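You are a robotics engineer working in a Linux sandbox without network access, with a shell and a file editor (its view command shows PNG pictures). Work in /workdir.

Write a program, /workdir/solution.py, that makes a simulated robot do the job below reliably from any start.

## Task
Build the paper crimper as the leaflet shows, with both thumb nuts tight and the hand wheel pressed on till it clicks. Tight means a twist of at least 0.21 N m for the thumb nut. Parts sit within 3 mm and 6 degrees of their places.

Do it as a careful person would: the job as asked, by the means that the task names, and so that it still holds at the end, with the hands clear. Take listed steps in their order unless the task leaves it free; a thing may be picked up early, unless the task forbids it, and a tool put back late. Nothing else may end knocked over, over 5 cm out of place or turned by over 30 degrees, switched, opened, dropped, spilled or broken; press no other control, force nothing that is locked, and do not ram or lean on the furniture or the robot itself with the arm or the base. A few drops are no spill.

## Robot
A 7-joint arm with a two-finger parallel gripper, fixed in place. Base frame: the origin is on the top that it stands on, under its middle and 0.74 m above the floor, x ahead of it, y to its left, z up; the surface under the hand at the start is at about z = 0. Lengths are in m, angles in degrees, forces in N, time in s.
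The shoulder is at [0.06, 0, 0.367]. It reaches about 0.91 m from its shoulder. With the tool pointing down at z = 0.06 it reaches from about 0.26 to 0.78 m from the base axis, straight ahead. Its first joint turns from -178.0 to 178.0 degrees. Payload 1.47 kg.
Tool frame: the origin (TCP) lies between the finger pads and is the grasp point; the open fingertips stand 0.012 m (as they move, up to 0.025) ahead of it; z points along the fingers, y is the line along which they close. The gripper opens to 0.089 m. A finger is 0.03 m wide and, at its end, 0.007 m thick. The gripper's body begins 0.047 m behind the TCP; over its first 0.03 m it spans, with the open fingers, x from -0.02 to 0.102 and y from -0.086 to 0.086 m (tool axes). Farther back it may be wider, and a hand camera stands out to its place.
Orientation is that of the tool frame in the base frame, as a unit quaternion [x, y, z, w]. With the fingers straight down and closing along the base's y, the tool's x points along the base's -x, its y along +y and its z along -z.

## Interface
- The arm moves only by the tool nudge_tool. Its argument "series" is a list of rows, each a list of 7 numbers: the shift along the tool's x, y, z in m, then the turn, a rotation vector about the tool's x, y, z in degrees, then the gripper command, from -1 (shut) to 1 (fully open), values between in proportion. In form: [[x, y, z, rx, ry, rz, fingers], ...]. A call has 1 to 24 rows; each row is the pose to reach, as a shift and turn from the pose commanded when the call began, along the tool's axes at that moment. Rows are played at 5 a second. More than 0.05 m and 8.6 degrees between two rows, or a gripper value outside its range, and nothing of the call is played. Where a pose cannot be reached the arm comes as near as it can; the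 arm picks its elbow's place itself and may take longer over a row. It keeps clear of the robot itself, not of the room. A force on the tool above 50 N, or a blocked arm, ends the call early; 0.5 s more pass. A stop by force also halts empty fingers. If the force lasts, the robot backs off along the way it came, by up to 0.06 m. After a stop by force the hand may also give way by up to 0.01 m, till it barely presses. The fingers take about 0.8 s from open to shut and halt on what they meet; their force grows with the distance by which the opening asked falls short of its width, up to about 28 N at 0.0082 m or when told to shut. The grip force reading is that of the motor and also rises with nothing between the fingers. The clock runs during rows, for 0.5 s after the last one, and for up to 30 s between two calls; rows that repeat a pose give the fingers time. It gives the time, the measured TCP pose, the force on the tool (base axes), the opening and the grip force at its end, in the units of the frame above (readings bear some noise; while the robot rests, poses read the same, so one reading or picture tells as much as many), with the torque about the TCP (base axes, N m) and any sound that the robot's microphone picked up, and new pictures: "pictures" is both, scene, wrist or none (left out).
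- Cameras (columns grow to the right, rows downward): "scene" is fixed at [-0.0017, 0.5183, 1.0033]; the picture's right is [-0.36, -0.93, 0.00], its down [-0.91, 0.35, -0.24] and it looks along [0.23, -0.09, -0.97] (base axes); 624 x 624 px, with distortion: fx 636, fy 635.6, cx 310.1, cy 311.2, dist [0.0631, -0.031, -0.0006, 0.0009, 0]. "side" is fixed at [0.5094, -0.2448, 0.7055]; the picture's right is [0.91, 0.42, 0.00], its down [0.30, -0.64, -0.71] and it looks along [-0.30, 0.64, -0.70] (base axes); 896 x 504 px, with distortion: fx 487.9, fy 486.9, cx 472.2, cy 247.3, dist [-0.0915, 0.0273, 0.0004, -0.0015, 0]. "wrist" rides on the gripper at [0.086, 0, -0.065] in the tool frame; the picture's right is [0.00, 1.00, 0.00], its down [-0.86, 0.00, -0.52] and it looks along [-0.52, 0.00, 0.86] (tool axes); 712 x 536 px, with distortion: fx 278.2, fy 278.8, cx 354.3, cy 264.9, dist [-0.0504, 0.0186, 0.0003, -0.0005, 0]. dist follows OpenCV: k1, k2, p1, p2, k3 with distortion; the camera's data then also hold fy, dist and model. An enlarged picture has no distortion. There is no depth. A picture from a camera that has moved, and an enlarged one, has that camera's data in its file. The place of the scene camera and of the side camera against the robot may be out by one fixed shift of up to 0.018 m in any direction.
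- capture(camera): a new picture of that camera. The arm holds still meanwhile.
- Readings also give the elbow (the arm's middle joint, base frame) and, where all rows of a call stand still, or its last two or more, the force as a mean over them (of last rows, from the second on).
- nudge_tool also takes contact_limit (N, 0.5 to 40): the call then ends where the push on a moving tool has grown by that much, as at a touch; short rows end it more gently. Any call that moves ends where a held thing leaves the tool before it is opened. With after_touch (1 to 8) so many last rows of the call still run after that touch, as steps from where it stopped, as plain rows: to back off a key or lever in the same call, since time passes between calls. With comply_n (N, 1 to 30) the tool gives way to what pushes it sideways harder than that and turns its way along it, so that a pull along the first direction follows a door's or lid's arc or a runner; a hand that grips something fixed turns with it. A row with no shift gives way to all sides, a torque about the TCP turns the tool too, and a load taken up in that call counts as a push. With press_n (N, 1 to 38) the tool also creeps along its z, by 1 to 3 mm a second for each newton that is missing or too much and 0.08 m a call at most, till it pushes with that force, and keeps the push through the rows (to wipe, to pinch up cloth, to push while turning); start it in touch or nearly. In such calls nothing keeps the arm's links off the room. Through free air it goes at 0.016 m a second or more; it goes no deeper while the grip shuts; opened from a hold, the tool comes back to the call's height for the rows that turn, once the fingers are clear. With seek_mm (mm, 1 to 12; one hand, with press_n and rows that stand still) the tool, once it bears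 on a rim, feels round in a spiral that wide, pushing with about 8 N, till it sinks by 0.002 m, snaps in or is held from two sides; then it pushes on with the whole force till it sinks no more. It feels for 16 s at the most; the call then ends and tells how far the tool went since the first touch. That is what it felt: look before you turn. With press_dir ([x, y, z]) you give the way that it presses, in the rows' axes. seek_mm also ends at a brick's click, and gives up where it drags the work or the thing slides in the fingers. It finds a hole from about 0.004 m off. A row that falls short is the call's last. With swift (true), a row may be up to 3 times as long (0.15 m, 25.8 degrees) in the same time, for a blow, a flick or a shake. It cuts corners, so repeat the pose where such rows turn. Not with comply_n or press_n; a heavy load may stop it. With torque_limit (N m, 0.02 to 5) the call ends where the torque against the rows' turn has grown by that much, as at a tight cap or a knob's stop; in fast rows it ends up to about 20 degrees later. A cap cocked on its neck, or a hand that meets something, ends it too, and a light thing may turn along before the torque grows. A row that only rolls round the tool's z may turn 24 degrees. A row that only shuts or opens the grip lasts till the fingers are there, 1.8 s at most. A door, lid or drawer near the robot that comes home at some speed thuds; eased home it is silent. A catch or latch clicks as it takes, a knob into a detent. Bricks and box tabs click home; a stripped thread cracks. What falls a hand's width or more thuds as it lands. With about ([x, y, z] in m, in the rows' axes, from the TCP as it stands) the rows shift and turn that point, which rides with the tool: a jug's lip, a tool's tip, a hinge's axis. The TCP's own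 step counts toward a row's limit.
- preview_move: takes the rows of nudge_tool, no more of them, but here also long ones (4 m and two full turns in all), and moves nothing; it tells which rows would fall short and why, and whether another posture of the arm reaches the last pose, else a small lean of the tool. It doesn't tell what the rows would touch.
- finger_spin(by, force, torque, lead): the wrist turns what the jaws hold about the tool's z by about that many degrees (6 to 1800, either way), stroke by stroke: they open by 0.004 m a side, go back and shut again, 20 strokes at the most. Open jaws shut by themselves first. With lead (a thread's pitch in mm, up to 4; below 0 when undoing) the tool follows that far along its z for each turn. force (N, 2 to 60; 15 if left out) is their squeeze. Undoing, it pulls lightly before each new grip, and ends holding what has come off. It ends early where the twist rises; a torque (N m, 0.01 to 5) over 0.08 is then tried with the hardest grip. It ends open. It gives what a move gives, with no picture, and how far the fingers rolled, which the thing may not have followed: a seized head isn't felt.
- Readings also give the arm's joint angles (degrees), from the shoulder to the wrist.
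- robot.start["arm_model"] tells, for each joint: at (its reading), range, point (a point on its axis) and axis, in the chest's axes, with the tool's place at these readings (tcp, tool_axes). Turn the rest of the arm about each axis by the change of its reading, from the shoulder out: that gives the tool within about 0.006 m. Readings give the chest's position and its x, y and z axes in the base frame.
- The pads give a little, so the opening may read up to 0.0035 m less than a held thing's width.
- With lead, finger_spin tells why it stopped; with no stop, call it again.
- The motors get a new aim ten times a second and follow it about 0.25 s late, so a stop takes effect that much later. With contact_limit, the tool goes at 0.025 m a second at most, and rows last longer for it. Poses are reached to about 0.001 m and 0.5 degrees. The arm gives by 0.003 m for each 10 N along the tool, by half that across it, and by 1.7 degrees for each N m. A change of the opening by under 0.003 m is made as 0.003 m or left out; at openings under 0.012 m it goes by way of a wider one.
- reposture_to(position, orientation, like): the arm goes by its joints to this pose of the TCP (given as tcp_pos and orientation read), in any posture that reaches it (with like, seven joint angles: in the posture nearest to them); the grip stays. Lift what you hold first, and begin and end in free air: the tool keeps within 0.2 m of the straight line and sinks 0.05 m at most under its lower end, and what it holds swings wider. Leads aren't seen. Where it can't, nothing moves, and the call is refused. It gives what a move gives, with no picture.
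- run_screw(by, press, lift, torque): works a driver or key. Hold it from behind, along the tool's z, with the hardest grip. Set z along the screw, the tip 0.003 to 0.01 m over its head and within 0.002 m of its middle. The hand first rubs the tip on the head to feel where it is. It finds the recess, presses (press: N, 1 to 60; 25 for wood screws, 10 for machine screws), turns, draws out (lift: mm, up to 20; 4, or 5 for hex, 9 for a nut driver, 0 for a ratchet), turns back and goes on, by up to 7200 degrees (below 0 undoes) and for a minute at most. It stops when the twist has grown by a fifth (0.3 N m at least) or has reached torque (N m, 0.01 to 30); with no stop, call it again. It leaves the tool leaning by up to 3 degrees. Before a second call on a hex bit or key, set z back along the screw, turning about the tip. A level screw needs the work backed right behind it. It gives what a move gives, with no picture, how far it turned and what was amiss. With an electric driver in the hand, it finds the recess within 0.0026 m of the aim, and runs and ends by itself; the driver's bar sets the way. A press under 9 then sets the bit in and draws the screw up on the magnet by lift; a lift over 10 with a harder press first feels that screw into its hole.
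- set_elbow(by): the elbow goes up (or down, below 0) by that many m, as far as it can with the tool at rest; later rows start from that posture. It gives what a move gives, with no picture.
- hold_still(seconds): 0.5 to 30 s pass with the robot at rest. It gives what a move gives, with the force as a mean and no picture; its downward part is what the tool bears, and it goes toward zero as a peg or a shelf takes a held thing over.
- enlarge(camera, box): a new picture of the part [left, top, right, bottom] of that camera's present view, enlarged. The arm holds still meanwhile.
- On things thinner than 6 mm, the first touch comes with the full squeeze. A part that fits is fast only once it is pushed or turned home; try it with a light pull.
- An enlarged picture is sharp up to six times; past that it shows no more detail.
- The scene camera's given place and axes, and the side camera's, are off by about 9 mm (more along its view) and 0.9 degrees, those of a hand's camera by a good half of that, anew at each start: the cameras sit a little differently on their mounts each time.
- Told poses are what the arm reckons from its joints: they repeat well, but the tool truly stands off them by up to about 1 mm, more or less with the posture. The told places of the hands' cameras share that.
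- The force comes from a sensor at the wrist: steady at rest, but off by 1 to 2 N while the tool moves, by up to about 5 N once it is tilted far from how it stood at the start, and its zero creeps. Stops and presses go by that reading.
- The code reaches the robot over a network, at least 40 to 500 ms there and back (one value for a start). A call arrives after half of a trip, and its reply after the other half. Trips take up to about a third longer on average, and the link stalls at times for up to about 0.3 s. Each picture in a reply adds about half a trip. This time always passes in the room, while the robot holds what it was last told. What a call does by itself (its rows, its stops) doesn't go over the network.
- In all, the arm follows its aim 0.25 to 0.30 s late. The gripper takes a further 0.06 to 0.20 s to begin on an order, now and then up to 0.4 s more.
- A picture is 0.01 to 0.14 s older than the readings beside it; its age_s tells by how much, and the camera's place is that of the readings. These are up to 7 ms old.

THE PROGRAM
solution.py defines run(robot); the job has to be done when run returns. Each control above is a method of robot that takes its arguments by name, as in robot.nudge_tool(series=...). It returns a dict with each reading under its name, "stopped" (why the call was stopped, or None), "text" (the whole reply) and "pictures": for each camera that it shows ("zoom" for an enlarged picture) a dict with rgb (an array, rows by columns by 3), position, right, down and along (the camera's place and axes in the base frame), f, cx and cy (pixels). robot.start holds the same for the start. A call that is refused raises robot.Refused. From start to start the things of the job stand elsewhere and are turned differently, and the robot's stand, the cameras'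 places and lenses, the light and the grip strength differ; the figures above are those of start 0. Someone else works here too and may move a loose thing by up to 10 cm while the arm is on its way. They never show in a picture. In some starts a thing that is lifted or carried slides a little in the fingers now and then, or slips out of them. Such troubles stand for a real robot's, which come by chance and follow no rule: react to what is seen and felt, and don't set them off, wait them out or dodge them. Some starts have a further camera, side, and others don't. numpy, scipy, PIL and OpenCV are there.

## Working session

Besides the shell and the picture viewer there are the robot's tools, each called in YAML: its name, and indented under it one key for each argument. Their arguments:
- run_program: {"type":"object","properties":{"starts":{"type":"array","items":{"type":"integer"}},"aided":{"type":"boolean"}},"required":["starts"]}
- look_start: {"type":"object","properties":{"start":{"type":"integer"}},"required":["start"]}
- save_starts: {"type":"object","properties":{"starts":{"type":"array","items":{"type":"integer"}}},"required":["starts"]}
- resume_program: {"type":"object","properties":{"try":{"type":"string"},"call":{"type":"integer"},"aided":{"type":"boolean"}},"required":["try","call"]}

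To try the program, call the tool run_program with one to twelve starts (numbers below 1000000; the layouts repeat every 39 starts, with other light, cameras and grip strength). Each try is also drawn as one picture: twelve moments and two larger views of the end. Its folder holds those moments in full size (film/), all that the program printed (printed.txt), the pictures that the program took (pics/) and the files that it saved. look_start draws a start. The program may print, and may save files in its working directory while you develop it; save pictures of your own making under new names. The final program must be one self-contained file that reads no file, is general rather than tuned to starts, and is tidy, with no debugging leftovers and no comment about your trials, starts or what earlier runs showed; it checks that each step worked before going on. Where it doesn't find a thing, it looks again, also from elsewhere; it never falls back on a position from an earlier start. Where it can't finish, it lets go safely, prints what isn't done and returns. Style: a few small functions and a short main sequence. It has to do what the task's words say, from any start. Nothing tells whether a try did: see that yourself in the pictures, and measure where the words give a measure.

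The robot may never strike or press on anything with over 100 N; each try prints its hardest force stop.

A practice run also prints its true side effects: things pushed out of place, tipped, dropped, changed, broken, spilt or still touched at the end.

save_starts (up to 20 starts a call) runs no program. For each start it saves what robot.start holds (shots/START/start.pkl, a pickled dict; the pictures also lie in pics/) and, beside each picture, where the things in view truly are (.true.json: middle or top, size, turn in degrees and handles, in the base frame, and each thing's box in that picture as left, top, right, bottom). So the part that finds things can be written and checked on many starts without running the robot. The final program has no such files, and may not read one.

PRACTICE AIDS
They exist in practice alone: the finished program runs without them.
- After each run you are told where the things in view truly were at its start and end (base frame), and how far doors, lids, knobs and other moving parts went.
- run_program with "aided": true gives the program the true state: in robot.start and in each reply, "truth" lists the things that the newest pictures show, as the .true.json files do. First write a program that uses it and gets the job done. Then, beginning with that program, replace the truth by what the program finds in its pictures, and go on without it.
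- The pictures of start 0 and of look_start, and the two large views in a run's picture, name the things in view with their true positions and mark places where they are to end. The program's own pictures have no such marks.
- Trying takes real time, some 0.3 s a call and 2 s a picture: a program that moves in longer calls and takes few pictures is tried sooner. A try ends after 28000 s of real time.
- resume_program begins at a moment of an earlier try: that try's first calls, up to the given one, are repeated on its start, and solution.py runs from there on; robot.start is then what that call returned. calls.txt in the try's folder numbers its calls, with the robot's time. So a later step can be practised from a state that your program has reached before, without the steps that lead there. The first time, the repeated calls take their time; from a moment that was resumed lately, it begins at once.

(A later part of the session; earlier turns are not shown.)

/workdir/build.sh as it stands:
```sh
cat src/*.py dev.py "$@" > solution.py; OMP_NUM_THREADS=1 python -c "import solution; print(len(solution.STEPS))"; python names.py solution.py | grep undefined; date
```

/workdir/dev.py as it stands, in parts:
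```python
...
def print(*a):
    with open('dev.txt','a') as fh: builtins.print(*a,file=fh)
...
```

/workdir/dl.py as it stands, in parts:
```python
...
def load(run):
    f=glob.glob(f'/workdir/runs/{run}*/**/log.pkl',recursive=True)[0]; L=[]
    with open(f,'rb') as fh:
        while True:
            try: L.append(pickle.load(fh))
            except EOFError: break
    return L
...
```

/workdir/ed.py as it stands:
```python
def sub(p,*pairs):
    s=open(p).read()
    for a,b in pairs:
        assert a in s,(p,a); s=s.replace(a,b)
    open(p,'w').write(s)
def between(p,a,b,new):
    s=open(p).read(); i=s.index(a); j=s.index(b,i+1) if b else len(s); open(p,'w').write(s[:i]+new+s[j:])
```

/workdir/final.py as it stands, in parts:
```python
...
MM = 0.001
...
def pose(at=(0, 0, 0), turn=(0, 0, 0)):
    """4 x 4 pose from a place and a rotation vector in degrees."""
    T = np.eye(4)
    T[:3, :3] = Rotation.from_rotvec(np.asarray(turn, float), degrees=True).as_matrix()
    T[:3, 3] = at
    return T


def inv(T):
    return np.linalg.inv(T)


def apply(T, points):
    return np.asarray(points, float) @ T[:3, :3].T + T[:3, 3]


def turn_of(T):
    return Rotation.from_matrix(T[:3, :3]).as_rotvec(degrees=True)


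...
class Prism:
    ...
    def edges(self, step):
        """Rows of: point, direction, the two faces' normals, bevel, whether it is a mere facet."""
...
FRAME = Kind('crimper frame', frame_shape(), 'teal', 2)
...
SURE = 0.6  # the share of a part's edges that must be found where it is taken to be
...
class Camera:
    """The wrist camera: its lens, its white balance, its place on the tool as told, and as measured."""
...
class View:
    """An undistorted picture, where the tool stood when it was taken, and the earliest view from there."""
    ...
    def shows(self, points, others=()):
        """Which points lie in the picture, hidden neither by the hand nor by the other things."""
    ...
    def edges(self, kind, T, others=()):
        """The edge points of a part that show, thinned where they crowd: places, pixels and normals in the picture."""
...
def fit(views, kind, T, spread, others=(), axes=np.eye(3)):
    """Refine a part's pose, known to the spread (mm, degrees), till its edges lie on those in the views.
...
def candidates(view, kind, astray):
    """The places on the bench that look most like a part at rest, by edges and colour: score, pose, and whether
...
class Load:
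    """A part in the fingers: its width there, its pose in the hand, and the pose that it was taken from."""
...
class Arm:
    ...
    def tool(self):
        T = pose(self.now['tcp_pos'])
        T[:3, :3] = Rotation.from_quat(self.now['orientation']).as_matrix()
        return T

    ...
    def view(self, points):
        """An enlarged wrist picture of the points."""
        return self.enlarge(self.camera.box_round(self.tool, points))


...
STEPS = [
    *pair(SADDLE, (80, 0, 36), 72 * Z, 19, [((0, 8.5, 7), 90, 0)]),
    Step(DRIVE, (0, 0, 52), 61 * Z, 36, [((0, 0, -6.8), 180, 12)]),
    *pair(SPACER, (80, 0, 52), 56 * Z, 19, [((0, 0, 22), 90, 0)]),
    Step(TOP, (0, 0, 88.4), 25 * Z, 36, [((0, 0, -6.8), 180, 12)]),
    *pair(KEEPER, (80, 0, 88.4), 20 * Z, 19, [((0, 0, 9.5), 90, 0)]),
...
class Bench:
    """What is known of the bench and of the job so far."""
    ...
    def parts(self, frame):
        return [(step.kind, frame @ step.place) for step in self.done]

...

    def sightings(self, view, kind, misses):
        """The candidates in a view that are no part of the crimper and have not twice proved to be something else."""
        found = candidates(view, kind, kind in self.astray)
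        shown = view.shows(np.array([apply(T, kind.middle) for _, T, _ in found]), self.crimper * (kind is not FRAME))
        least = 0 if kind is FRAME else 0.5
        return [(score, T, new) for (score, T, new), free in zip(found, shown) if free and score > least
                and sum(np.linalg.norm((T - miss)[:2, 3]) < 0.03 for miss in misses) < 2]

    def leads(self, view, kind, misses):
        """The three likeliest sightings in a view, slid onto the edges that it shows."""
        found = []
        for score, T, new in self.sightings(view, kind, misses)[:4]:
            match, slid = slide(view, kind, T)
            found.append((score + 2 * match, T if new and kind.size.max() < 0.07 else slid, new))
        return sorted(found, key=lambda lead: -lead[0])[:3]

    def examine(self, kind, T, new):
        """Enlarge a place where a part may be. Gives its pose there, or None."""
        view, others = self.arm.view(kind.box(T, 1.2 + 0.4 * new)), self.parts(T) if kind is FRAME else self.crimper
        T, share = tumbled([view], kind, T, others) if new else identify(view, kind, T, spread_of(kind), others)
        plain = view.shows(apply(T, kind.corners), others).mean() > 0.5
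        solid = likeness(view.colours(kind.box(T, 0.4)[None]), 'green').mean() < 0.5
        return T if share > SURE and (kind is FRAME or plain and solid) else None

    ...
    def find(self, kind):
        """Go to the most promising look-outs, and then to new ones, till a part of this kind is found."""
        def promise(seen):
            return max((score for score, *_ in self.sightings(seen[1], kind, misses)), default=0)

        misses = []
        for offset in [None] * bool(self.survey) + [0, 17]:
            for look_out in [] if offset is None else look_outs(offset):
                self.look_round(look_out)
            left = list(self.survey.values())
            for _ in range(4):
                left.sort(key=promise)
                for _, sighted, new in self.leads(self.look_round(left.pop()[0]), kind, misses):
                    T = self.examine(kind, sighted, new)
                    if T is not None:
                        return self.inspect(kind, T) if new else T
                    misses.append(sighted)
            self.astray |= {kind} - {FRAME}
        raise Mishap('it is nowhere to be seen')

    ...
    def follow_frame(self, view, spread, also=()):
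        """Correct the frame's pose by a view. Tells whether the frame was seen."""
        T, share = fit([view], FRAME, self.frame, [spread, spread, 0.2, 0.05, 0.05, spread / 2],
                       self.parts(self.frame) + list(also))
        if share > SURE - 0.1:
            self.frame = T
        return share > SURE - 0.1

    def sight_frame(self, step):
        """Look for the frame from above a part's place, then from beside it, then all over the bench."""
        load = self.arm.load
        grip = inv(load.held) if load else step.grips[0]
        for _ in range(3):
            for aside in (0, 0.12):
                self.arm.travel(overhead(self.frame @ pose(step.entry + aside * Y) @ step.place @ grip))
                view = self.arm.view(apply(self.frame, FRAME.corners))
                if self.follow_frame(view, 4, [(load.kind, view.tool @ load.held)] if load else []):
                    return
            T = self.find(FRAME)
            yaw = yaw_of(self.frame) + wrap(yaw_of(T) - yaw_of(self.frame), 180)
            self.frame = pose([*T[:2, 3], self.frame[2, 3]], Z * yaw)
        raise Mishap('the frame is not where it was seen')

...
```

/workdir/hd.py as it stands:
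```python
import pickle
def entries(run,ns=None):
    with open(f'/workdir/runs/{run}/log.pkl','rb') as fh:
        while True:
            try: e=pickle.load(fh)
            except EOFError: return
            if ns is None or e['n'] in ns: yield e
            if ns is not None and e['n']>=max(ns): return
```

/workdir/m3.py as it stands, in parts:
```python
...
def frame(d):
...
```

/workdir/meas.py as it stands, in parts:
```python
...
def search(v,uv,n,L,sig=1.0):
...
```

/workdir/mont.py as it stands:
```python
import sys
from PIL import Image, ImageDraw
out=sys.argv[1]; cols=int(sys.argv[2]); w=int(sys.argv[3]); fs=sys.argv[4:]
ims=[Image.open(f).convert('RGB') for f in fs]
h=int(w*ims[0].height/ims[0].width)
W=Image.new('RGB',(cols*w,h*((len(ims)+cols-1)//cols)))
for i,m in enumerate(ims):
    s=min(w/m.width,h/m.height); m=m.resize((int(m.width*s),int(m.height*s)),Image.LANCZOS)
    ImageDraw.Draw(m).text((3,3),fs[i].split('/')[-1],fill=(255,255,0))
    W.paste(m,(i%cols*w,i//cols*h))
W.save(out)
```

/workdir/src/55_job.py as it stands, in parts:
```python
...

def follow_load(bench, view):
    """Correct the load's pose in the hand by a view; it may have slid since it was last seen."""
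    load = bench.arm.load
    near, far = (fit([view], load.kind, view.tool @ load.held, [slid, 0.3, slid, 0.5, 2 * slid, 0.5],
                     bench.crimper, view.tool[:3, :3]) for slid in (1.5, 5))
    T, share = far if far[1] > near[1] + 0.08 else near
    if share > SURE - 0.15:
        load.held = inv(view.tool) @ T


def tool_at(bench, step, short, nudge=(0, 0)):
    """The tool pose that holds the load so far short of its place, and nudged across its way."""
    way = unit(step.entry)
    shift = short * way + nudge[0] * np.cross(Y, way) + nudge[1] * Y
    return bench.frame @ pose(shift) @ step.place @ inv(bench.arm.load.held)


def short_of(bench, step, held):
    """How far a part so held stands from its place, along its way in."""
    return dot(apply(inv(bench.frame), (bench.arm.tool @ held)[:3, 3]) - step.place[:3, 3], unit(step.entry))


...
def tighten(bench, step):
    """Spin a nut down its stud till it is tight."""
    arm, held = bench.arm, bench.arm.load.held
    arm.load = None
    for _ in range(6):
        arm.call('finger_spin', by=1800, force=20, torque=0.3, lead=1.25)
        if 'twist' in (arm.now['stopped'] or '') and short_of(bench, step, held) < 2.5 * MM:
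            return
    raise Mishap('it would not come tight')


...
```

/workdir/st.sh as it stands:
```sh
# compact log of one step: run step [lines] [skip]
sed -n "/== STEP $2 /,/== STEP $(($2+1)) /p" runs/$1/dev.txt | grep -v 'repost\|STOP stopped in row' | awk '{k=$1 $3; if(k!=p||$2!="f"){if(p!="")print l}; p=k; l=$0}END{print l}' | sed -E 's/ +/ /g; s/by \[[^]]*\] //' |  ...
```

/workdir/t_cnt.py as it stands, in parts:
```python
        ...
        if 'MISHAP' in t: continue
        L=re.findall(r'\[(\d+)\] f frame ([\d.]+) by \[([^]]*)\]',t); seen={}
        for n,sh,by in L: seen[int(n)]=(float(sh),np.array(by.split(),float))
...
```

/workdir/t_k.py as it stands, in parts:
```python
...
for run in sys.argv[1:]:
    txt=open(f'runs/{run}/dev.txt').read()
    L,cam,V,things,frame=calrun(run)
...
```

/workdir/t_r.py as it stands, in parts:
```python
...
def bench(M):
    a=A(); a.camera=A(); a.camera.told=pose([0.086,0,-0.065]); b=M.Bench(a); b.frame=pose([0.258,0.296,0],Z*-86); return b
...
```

```bash
cd /workdir; d=runs/026_start391; python mont.py pics/m1.png 3 520 $d/fit332spacer.jpg $d/fit339spacer.jpg $d/fit342spacer.jpg $d/fit384spacer.jpg $d/fit398spacer.jpg $d/fit444spacer.jpg; grep -E '^ +\[(339|342|356|370|384|398)\] f spacer' $d/dev.txt; timeout 100 python -c "
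from hd import entries
for e in entries('026_start395',{720,721,722,723}):
    print(e['n'],e['call'],e.get('tcp_pos'),e.get('joint angles'),e.get('elbow'),e.get('stopped'),e.get('fingers rolled'))
"; grep -l 'arm was blocked' runs/02*/dev.txt
```

```text
   [339] f spacer 0.51 by [-1.7  0.1 -2.1 -0.2  4.   0. ] at [239.5 430.  175.9] 86.5
   [339] f spacer 0.57 by [-1.3  0.1  3.3 -0.3  4.3  0. ] at [239.  430.1 170.5] 86.5
   [342] f spacer 0.46 by [ 0.2  0.   0.2 -0.1  1.2 -0.1] at [238.7 430.6 120.3] 87.0
   [342] f spacer 0.58 by [-0.7  0.1  2.5  0.   4.8  0. ] at [238.7 430.7 118.2] 86.9
   [356] f spacer 0.54 by [ 0.  -0.1  0.1  0.  -0.1 -0.1] at [239.6 430.1 120.9] 86.6
   [356] f spacer 0.61 by [ 1.5 -0.1  8.  -0.  10.8 -0.1] at [236.  430.2 113.1] 86.5
   [370] f spacer 0.49 by [-0.1 -0.1 -0.2  0.2 -0.4 -0.2] at [240.7 429.5 120.1] 86.3
   [370] f spacer 0.52 by [ 1.2 -0.1  7.9  0.1  9.7 -0.2] at [237.4 429.7 112.2] 86.3
   [384] f spacer 0.44 by [-0.2 -0.  -0.   0.1 -0.5 -0. ] at [240.  430.5 120.4] 86.3
   [384] f spacer 0.55 by [ 1.2 -0.   8.3  0.  10.2 -0.1] at [236.5 430.8 112.3] 86.4
   [398] f spacer 0.59 by [-0.1  0.   0.2 -0.1  1.9  0. ] at [238.2 429.7 119.9] 86.1
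   [398] f spacer 0.89 by [  0.   -0.1   3.6   0.5 -17.7  -0. ] at [245.2 429.  117.5] 85.9
720 nudge_tool [0.2043, 0.1709, 0.1562] [42.1, -31.9, 11.5, 177.7, 10.8, 33.8, 46.6] [-0.0299, -0.0669, 0.643] None None
721 nudge_tool [0.2045, 0.1704, 0.1531] [42.0, -30.9, 11.4, 177.7, 11.1, 33.0, 46.6] [-0.0259, -0.0629, 0.6451] None None
722 finger_spin [0.2047, 0.1723, 0.1512] [22.0, -34.5, 40.1, 176.2, 38.0, 37.0, 120.0] [-0.0762, -0.019, 0.6311] the arm was blocked (arm near the robot's body); the commanded pose is now the measured one 810.0
723 finger_spin [0.203, 0.1715, 0.149] [26.5, -32.9, 34.8, 177.0, 33.2, 34.8, 104.9] [-0.0632, -0.028, 0.6361] None 880.0
runs/025_start75/dev.txt
runs/026_start395/dev.txt
```

View /workdir/pics/m1.png

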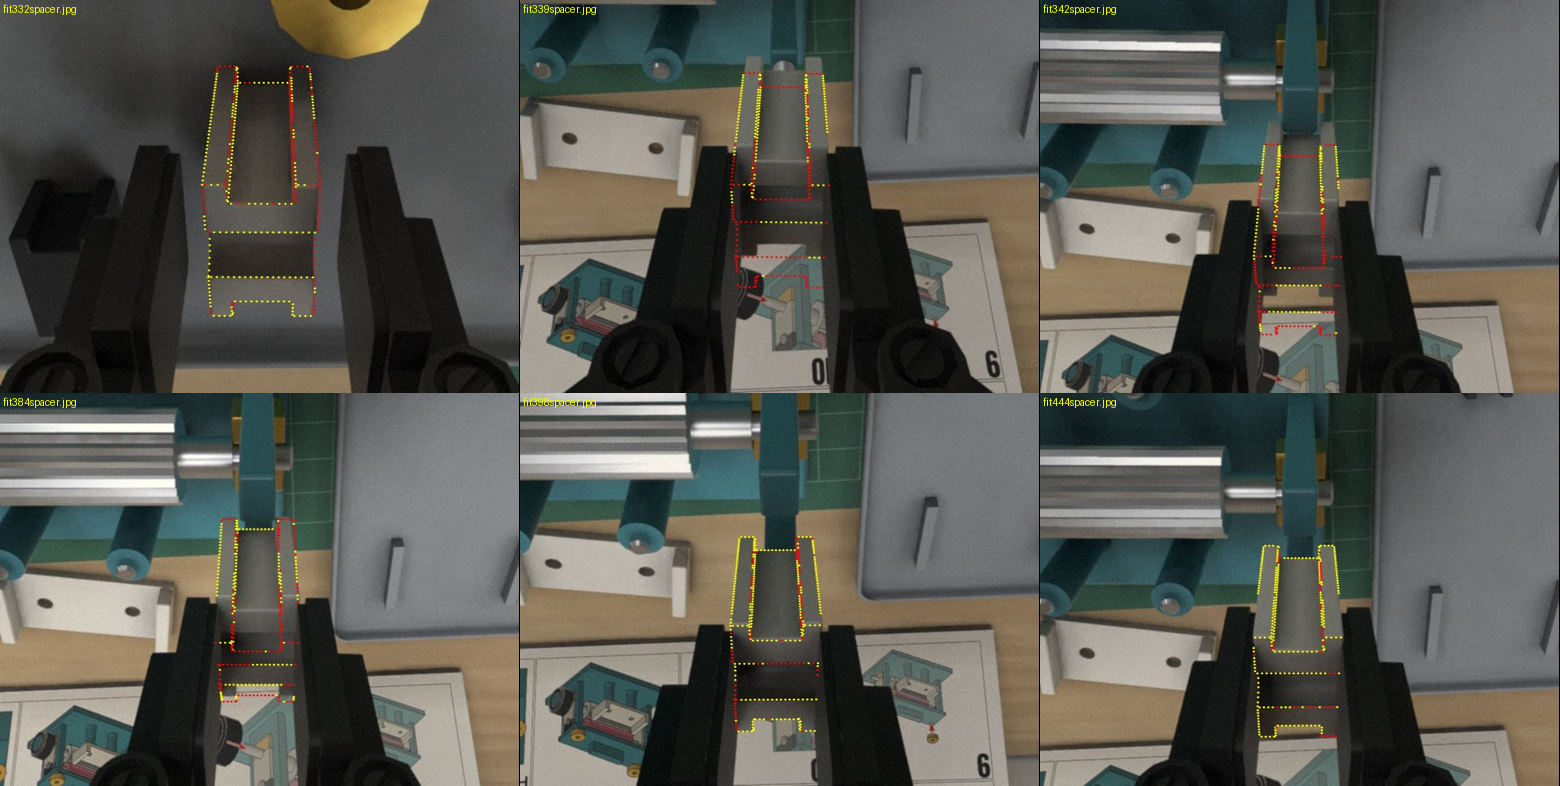

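```bash
cd /workdir; sh st.sh 026_start398 0 24 | cut -c1-100; sh st.sh 026_start398 12 70 | awk '$2!="f" || $4>0.55' | cut -c1-100 | head -40
```

```text
== STEP 0 brass saddle after call 46 t=71.8
 [50] f saddle 0.98 at [588.3 303.5 3. ] 45.0
 [53] f saddle 0.91 at [586.7 304.8 3.1] -134.9
 [56] f saddle 0.15 at [582.5 305.2 4. ] -134.7
 [58] f saddle 0.00 at [586.7 304.8 3.1] -134.9
MISHAP it is not where it was seen
 [66] f saddle 0.94 at [557.1 288.4 2.1] -138.3
 [73] f saddle 0.88 at [556.9 288. 4.5] -138.3
 [77] f saddle 0.96 at [556.7 288.3 3.7] -138.1
MISHAP the fingers met something
 [88] f saddle 0.94 at [559.2 290.1 2.3] -135.0
 [95] f saddle 0.88 at [558.8 289.7 4.2] 44.8
 [99] f saddle 0.98 at [559. 289.7 3.8] 45.0
 [102] f saddle 0.83 at [558.6 290. 4.7] 45.2
 [108] f frame 0.84 at [398.9 79.4 -0.4] -128.8
 [109] f saddle 0.90 at [348.4 17.7 189.2] -129.0
 [112] f saddle 0.88 at [348.4 17.9 119. ] -128.4
 [112] f frame 0.87 at [398.4 79.3 -0.4] -129.0
 [116] end [0.31 0.56 0.59] [-0.13 -0.14 0.15] [-1.5, -0.3, 5.0] 0.0189
 [120] f frame 0.82 at [398.4 79. -0.3] -128.8
 [120] f saddle 0.96 at [347.8 16.8 34.9] -129.1
RESULT brass saddle [ 0.21 -0.3 -0.72] [-0.17 0.08 -0.29] 0.96 0
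== STEP 1 brass saddle after call 120 t=249.1
== STEP 12 thumb nut after call 439 t=1024.8
 [504] f nut 0.72 at [334.9 4.2 16.8] 22.5
MISHAP it is nowhere to be seen
 [568] f nut 0.92 at [542.7 255.5 16.6] 163.5
 [575] f nut 0.98 at [542.8 255.7 17.2] -17.0
TURN thumb nut [0.54 0.26 0.02] [-0.99 0.14 -0. ]
 [582] f nut 0.96 at [543. 255.9 17.6] 163.0
 [585] f nut 0.92 at [542.9 255.8 17.3] 162.8
 [609] f nut 0.58 at [345. 263.2 17.6] 134.9
 [616] f nut 0.83 at [340.9 278.4 13.2] -171.3
TURN thumb nut [0.34 0.28 0.01] [ 0.99 -0.13 0. ]
 [623] f nut 0.98 at [341. 278.7 13.7] -171.2
 [626] f nut 0.99 at [341.1 278.7 13.9] -171.3
 [644] f nut 0.89 at [259. 243.2 16.1] -171.2
 [651] f nut 0.88 at [258.2 243.1 12.8] -164.5
TURN thumb nut [0.26 0.24 0.01] [ 0.99 -0.13 -0. ]
 [655] f nut 0.95 at [258.3 242.5 13.5] -164.6
 [658] f nut 0.94 at [258.2 242.6 13.4] -164.4
 [676] f nut 0.93 at [260.9 237.5 2.3] 22.4
 [683] f nut 0.98 at [260.6 237.2 1.4] 22.3
 [687] f nut 0.94 at [260.6 237.5 1. ] -37.7
 [690] f nut 0.75 at [260.1 237.6 0.7] -37.7
 [696] f frame 0.87 at [398.6 79. -0.2] -128.8
 [697] f nut 0.96 at [465. 128.7 190.5] 51.3
 [700] f nut 0.97 at [463.7 128.8 140.4] 51.2
 [700] f frame 0.68 at [398.7 79. -0.2] -128.9
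 [703] end [0.2 0.58 8.21] [ 0.07 -0.44 0.22] [1.4, 2.0, 1.8] 0.026
 [706] finger_spin STOP the twist at the wrist rose to the torque asked for [-0.2, 0.3, 0.1] [0.01, 
 [706] spin [-0.11 1.77 0.51] [ -0.33 -0.64 -152.26] [-0.2, 0.3, 0.1] 0.0424
 [710] f frame 0.83 at [398.2 79.5 -0.2] -128.5
 [710] f nut 0.94 at [464. 129.7 116.8] 55.9
RESULT thumb nut [ 0.24 -0.25 0.93] [0.27 0.18 4.41] 0.94 0.20454545454545456
== STEP 13 hand wheel after call 710 t=1701.6
```

```bash
cd /workdir; cat > t_cnt2.py <<'E'
import sys,pickle,glob,os,re
import numpy as np, cv2
from hd import entries
from final import *
def pic(p): return dict(p,rgb=cv2.imdecode(p['rgb'],1))
def tool(e):
    T=pose(e['tcp_pos']); T[:3,:3]=Rotation.from_quat(e['orientation']).as_matrix(); return T
class A: pass
for run in sys.argv[1:]:
    run=os.path.basename(run); want={}
    for t in open(f'runs/{run}/dev.txt').read().split('== STEP ')[1:]:
        s=int(t.split()[0]); t=t.split('MISHAP')[0]
        ns=list(dict.fromkeys(map(int,re.findall(r'\[(\d+)\] f frame',t))))
        if s in (2,8,10,11,12,13): want.update({n:s for n in ns[:2 if s==10 else 1]})
    out=[]
    for e in entries(run,{0}|set(want)|{n-1 for n in want}):
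        if e['n']==0: cam=Camera(pic(e['pictures']['wrist']),tool(e)); a=A(); a.camera=cam; b=Bench(a); continue
        if e['n'] not in want: now=e; continue
        s=want[e['n']]; cam.mount,b.frame,_=pickle.load(open(f'runs/{run}/state{s}.pkl','rb')); b.done=STEPS[:s]
        v=View(cam,pic(e['pictures']['zoom']),now['tcp_pos'],now['opening'])
        g=min(STEPS[s].grips,key=lambda g:np.linalg.norm(turn_of(inv(v.tool)@b.frame@STEPS[s].place@g)))
        others=b.parts(b.frame)+[(STEPS[s].kind,v.tool@inv(g))]
        T,sh=fit([v],FRAME,b.frame,[4,4,.2,.05,.05,2],others)
        out.append(f"{s}:{len(v.edges(FRAME,b.frame,others)[0])}>{len(v.edges(FRAME,T,others)[0])}({np.linalg.norm((T-b.frame)[:3,3])*1000:.0f})")
    print(run,' '.join(out),flush=True)
E
OMP_NUM_THREADS=1 timeout 550 python t_cnt2.py runs/026_* runs/024_start{67,74,9008}
```

```text
026_start390 2:547>549(0) 8:670>694(1) 10:5>5(0) 10:391>393(1) 12:255>240(1) 13:298>302(1)
026_start391 2:596>604(0) 8:671>696(0) 10:0>0(0) 10:447>440(0) 11:306>285(1) 12:261>257(0) 13:303>307(1)
026_start392 2:564>574(0) 8:705>708(0) 10:2>2(0) 10:424>396(1) 11:311>301(1) 12:259>255(1) 13:305>306(1)
026_start393 2:553>546(1) 8:710>702(1) 10:0>0(0) 10:366>365(1) 11:304>311(1) 12:266>246(1) 13:307>308(1)
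026_start394 2:511>515(1) 8:705>716(1) 10:42>49(2) 10:51>61(5) 11:309>302(1) 12:264>256(1) 13:301>312(1)
026_start395 2:654>642(1) 8:792>788(0) 10:113>0(11) 10:90>82(1) 11:420>404(2) 12:269>268(2) 13:322>338(1)
026_start396 2:551>560(0) 8:761>763(0) 10:9>9(0) 10:385>381(1) 11:316>308(0) 12:262>261(1) 13:305>304(1)
026_start397 2:614>583(1) 8:641>651(0) 10:22>83(3) 10:86>84(0) 11:322>324(2) 12:291>282(1) 13:302>304(1)
026_start398 2:530>528(0) 8:680>675(0) 10:8>8(0) 10:383>384(0) 11:304>297(1) 13:294>300(1)
026_start399 2:579>588(0) 8:668>708(1) 10:0>0(0) 10:454>419(1) 11:306>285(1) 12:265>254(1) 13:305>306(1)
024_start67 2:590>582(0) 8:667>671(1) 10:0>0(0) 10:450>421(1) 11:306>288(1) 12:264>257(0) 13:305>305(1)
024_start74 2:570>565(0) 8:699>702(1) 10:12>12(0) 10:438>405(1) 11:302>305(0) 12:260>252(1) 13:302>307(2)
024_start9008 2:605>609(0) 8:783>794(0) 10:62>63(0) 10:473>442(1) 11:137>118(1) 12:268>254(1) 13:310>315(1)
```

```bash
cd /workdir; python - <<'E'
from ed import *
sub('src/50_bench.py',
("""                if self.follow_frame(view, 4, [(load.kind, view.tool @ load.held)] if load else []):
                    return
""","""                held = [(load.kind, view.tool @ load.held)] if load else []
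                in_sight = len(view.edges(FRAME, self.frame, self.parts(self.frame) + held)[0]) > 150
                if in_sight and self.follow_frame(view, 4, held):
                    return
"""),
('''"""Look for the frame from above a part's place, then from beside it, then all over the bench."""''',
 '''"""Look for the frame from above a part's place; if it does not show well from there,
        from beside that place, then all over the bench."""'''))
between('src/50_bench.py','    def sightings(','    def leads(','''    def off_frame(self, kind, T):
        """Whether a part in this pose lies clear of the frame's plate, as a loose one does."""
        return kind is FRAME or (np.abs(apply(inv(self.frame) @ T, kind.middle)) > FRAME.size / 2)[:2].any()

    def sightings(self, view, kind, misses):
        """The candidates in a view that are no part of the crimper and have not twice proved to be something else."""
        def missed(T, new):
            return sum(np.linalg.norm((T - other)[:2, 3]) < 0.03 and new == was_new for other, was_new in misses)

        found = candidates(view, kind, kind in self.astray)
        least, others = (0, []) if kind is FRAME else (0.5, self.crimper)
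        shown = view.shows(np.array([apply(T, kind.middle) for _, T, _ in found]), others)
        return [(score, T, new) for (score, T, new), free in zip(found, shown)
                if free and score > least and self.off_frame(kind, T) and missed(T, new) < 2]

''')
sub('src/50_bench.py',
("misses.append(sighted)","misses.append((sighted, new))"),
("(kind is FRAME or plain and solid) else None","(kind is FRAME or plain and solid and self.off_frame(kind, T)) else None"))
between('src/55_job.py','def follow_load(','def tool_at(','''def follow_load(bench, view):
    """Correct the load's pose in the hand by a view; it may have slid since it was last seen."""
    def seen(down, slid):
        return fit([view], load.kind, view.tool @ pose(down * MM * Z) @ load.held,
                   [slid, 0.3, slid, 0.5, 2 * slid, 0.5], bench.crimper, view.tool[:3, :3])

    load = bench.arm.load
    near, far = seen(0, 1.5), max((seen(down, 5) for down in (0, 6, 12)), key=lambda seen: seen[1])
    T, share = far if far[1] > near[1] + 0.08 else near
    if share > SURE - 0.15:
        load.held = inv(view.tool) @ T


''')
sub('src/55_job.py',("short_of(bench, step, held) < 2.5 * MM","short_of(bench, step, held) < 4 * MM"))
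E
cat src/*.py > final.py; python names.py final.py | tail -5
cat > t_sl.py <<'E'
import sys,pickle,glob,os,re
import numpy as np, cv2
from hd import entries
import final as S
from final import *
np.set_printoptions(precision=1,suppress=True,linewidth=200)
def pic(p): return dict(p,rgb=cv2.imdecode(p['rgb'],1))
def tool(e):
    T=pose(e['tcp_pos']); T[:3,:3]=Rotation.from_quat(e['orientation']).as_matrix(); return T
class A: pass
_fit=S.fit; sh=[]
def f(*a): r=_fit(*a); sh.append(round(float(r[1]),2)); return r
S.fit=f
for run in sys.argv[1:]:
    run=os.path.basename(run); want={}
    for t in open(f'runs/{run}/dev.txt').read().split('== STEP ')[1:]:
        s=int(t.split()[0]); nm=STEPS[s].kind.name.split()[1]
        m=re.search(r'\[(\d+)\] f frame[^\n]*\n +\[(\d+)\] f '+nm+r'[^\n]*\n +\[\2\] f '+nm+r'[^\n]*\n +\[(\d+)\] f '+nm,t)
        if m and int(m[2])==int(m[1])+1: want[int(m[2])]=s
    out=[]
    for e in entries(run,{0}|set(want)|{n-2 for n in want}):
        if e['n']==0: cam=Camera(pic(e['pictures']['wrist']),tool(e)); a=A(); a.camera=cam; b=Bench(a); continue
        if e['n'] not in want: now=e; continue
        s=want[e['n']]; cam.mount,b.frame,_=pickle.load(open(f'runs/{run}/state{s}.pkl','rb')); b.done=STEPS[:s]
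        if s in (2,5,8,9,13): continue
        v=View(cam,pic(e['pictures']['zoom']),now['tcp_pos'],now['opening'])
        g=STEPS[s].grips[0]; a.load=Load(STEPS[s].kind,0,inv(g),None); del sh[:]
        follow_load(b,v); d=a.load.held@g
        if max(sh)>sh[0]+0.08 or sh[0]<0.75: print(run,s,sh,(a.load.held-inv(g))[:3,3]*1000,turn_of(d),flush=True)
E
OMP_NUM_THREADS=1 timeout 550 python t_sl.py runs/026_*
```

```text
undefined set()
unused {'run'}
unused methods []
unused attrs set()
long []
026_start391 0 [0.83, 0.91, 0.81, 0.58] [ 0.8  0.2 -1.9] [0.  0.7 0.1]
026_start391 4 [0.57, 0.6, 0.94, 0.94] [-0.5  0.3 11.2] [-0.5  0.5  0.1]
```

```bash
cd /workdir; sh build.sh; rm -rf runs/013_*/pics runs/014_*/pics
```

```text
14
undefined set()
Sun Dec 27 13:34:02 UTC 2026
```

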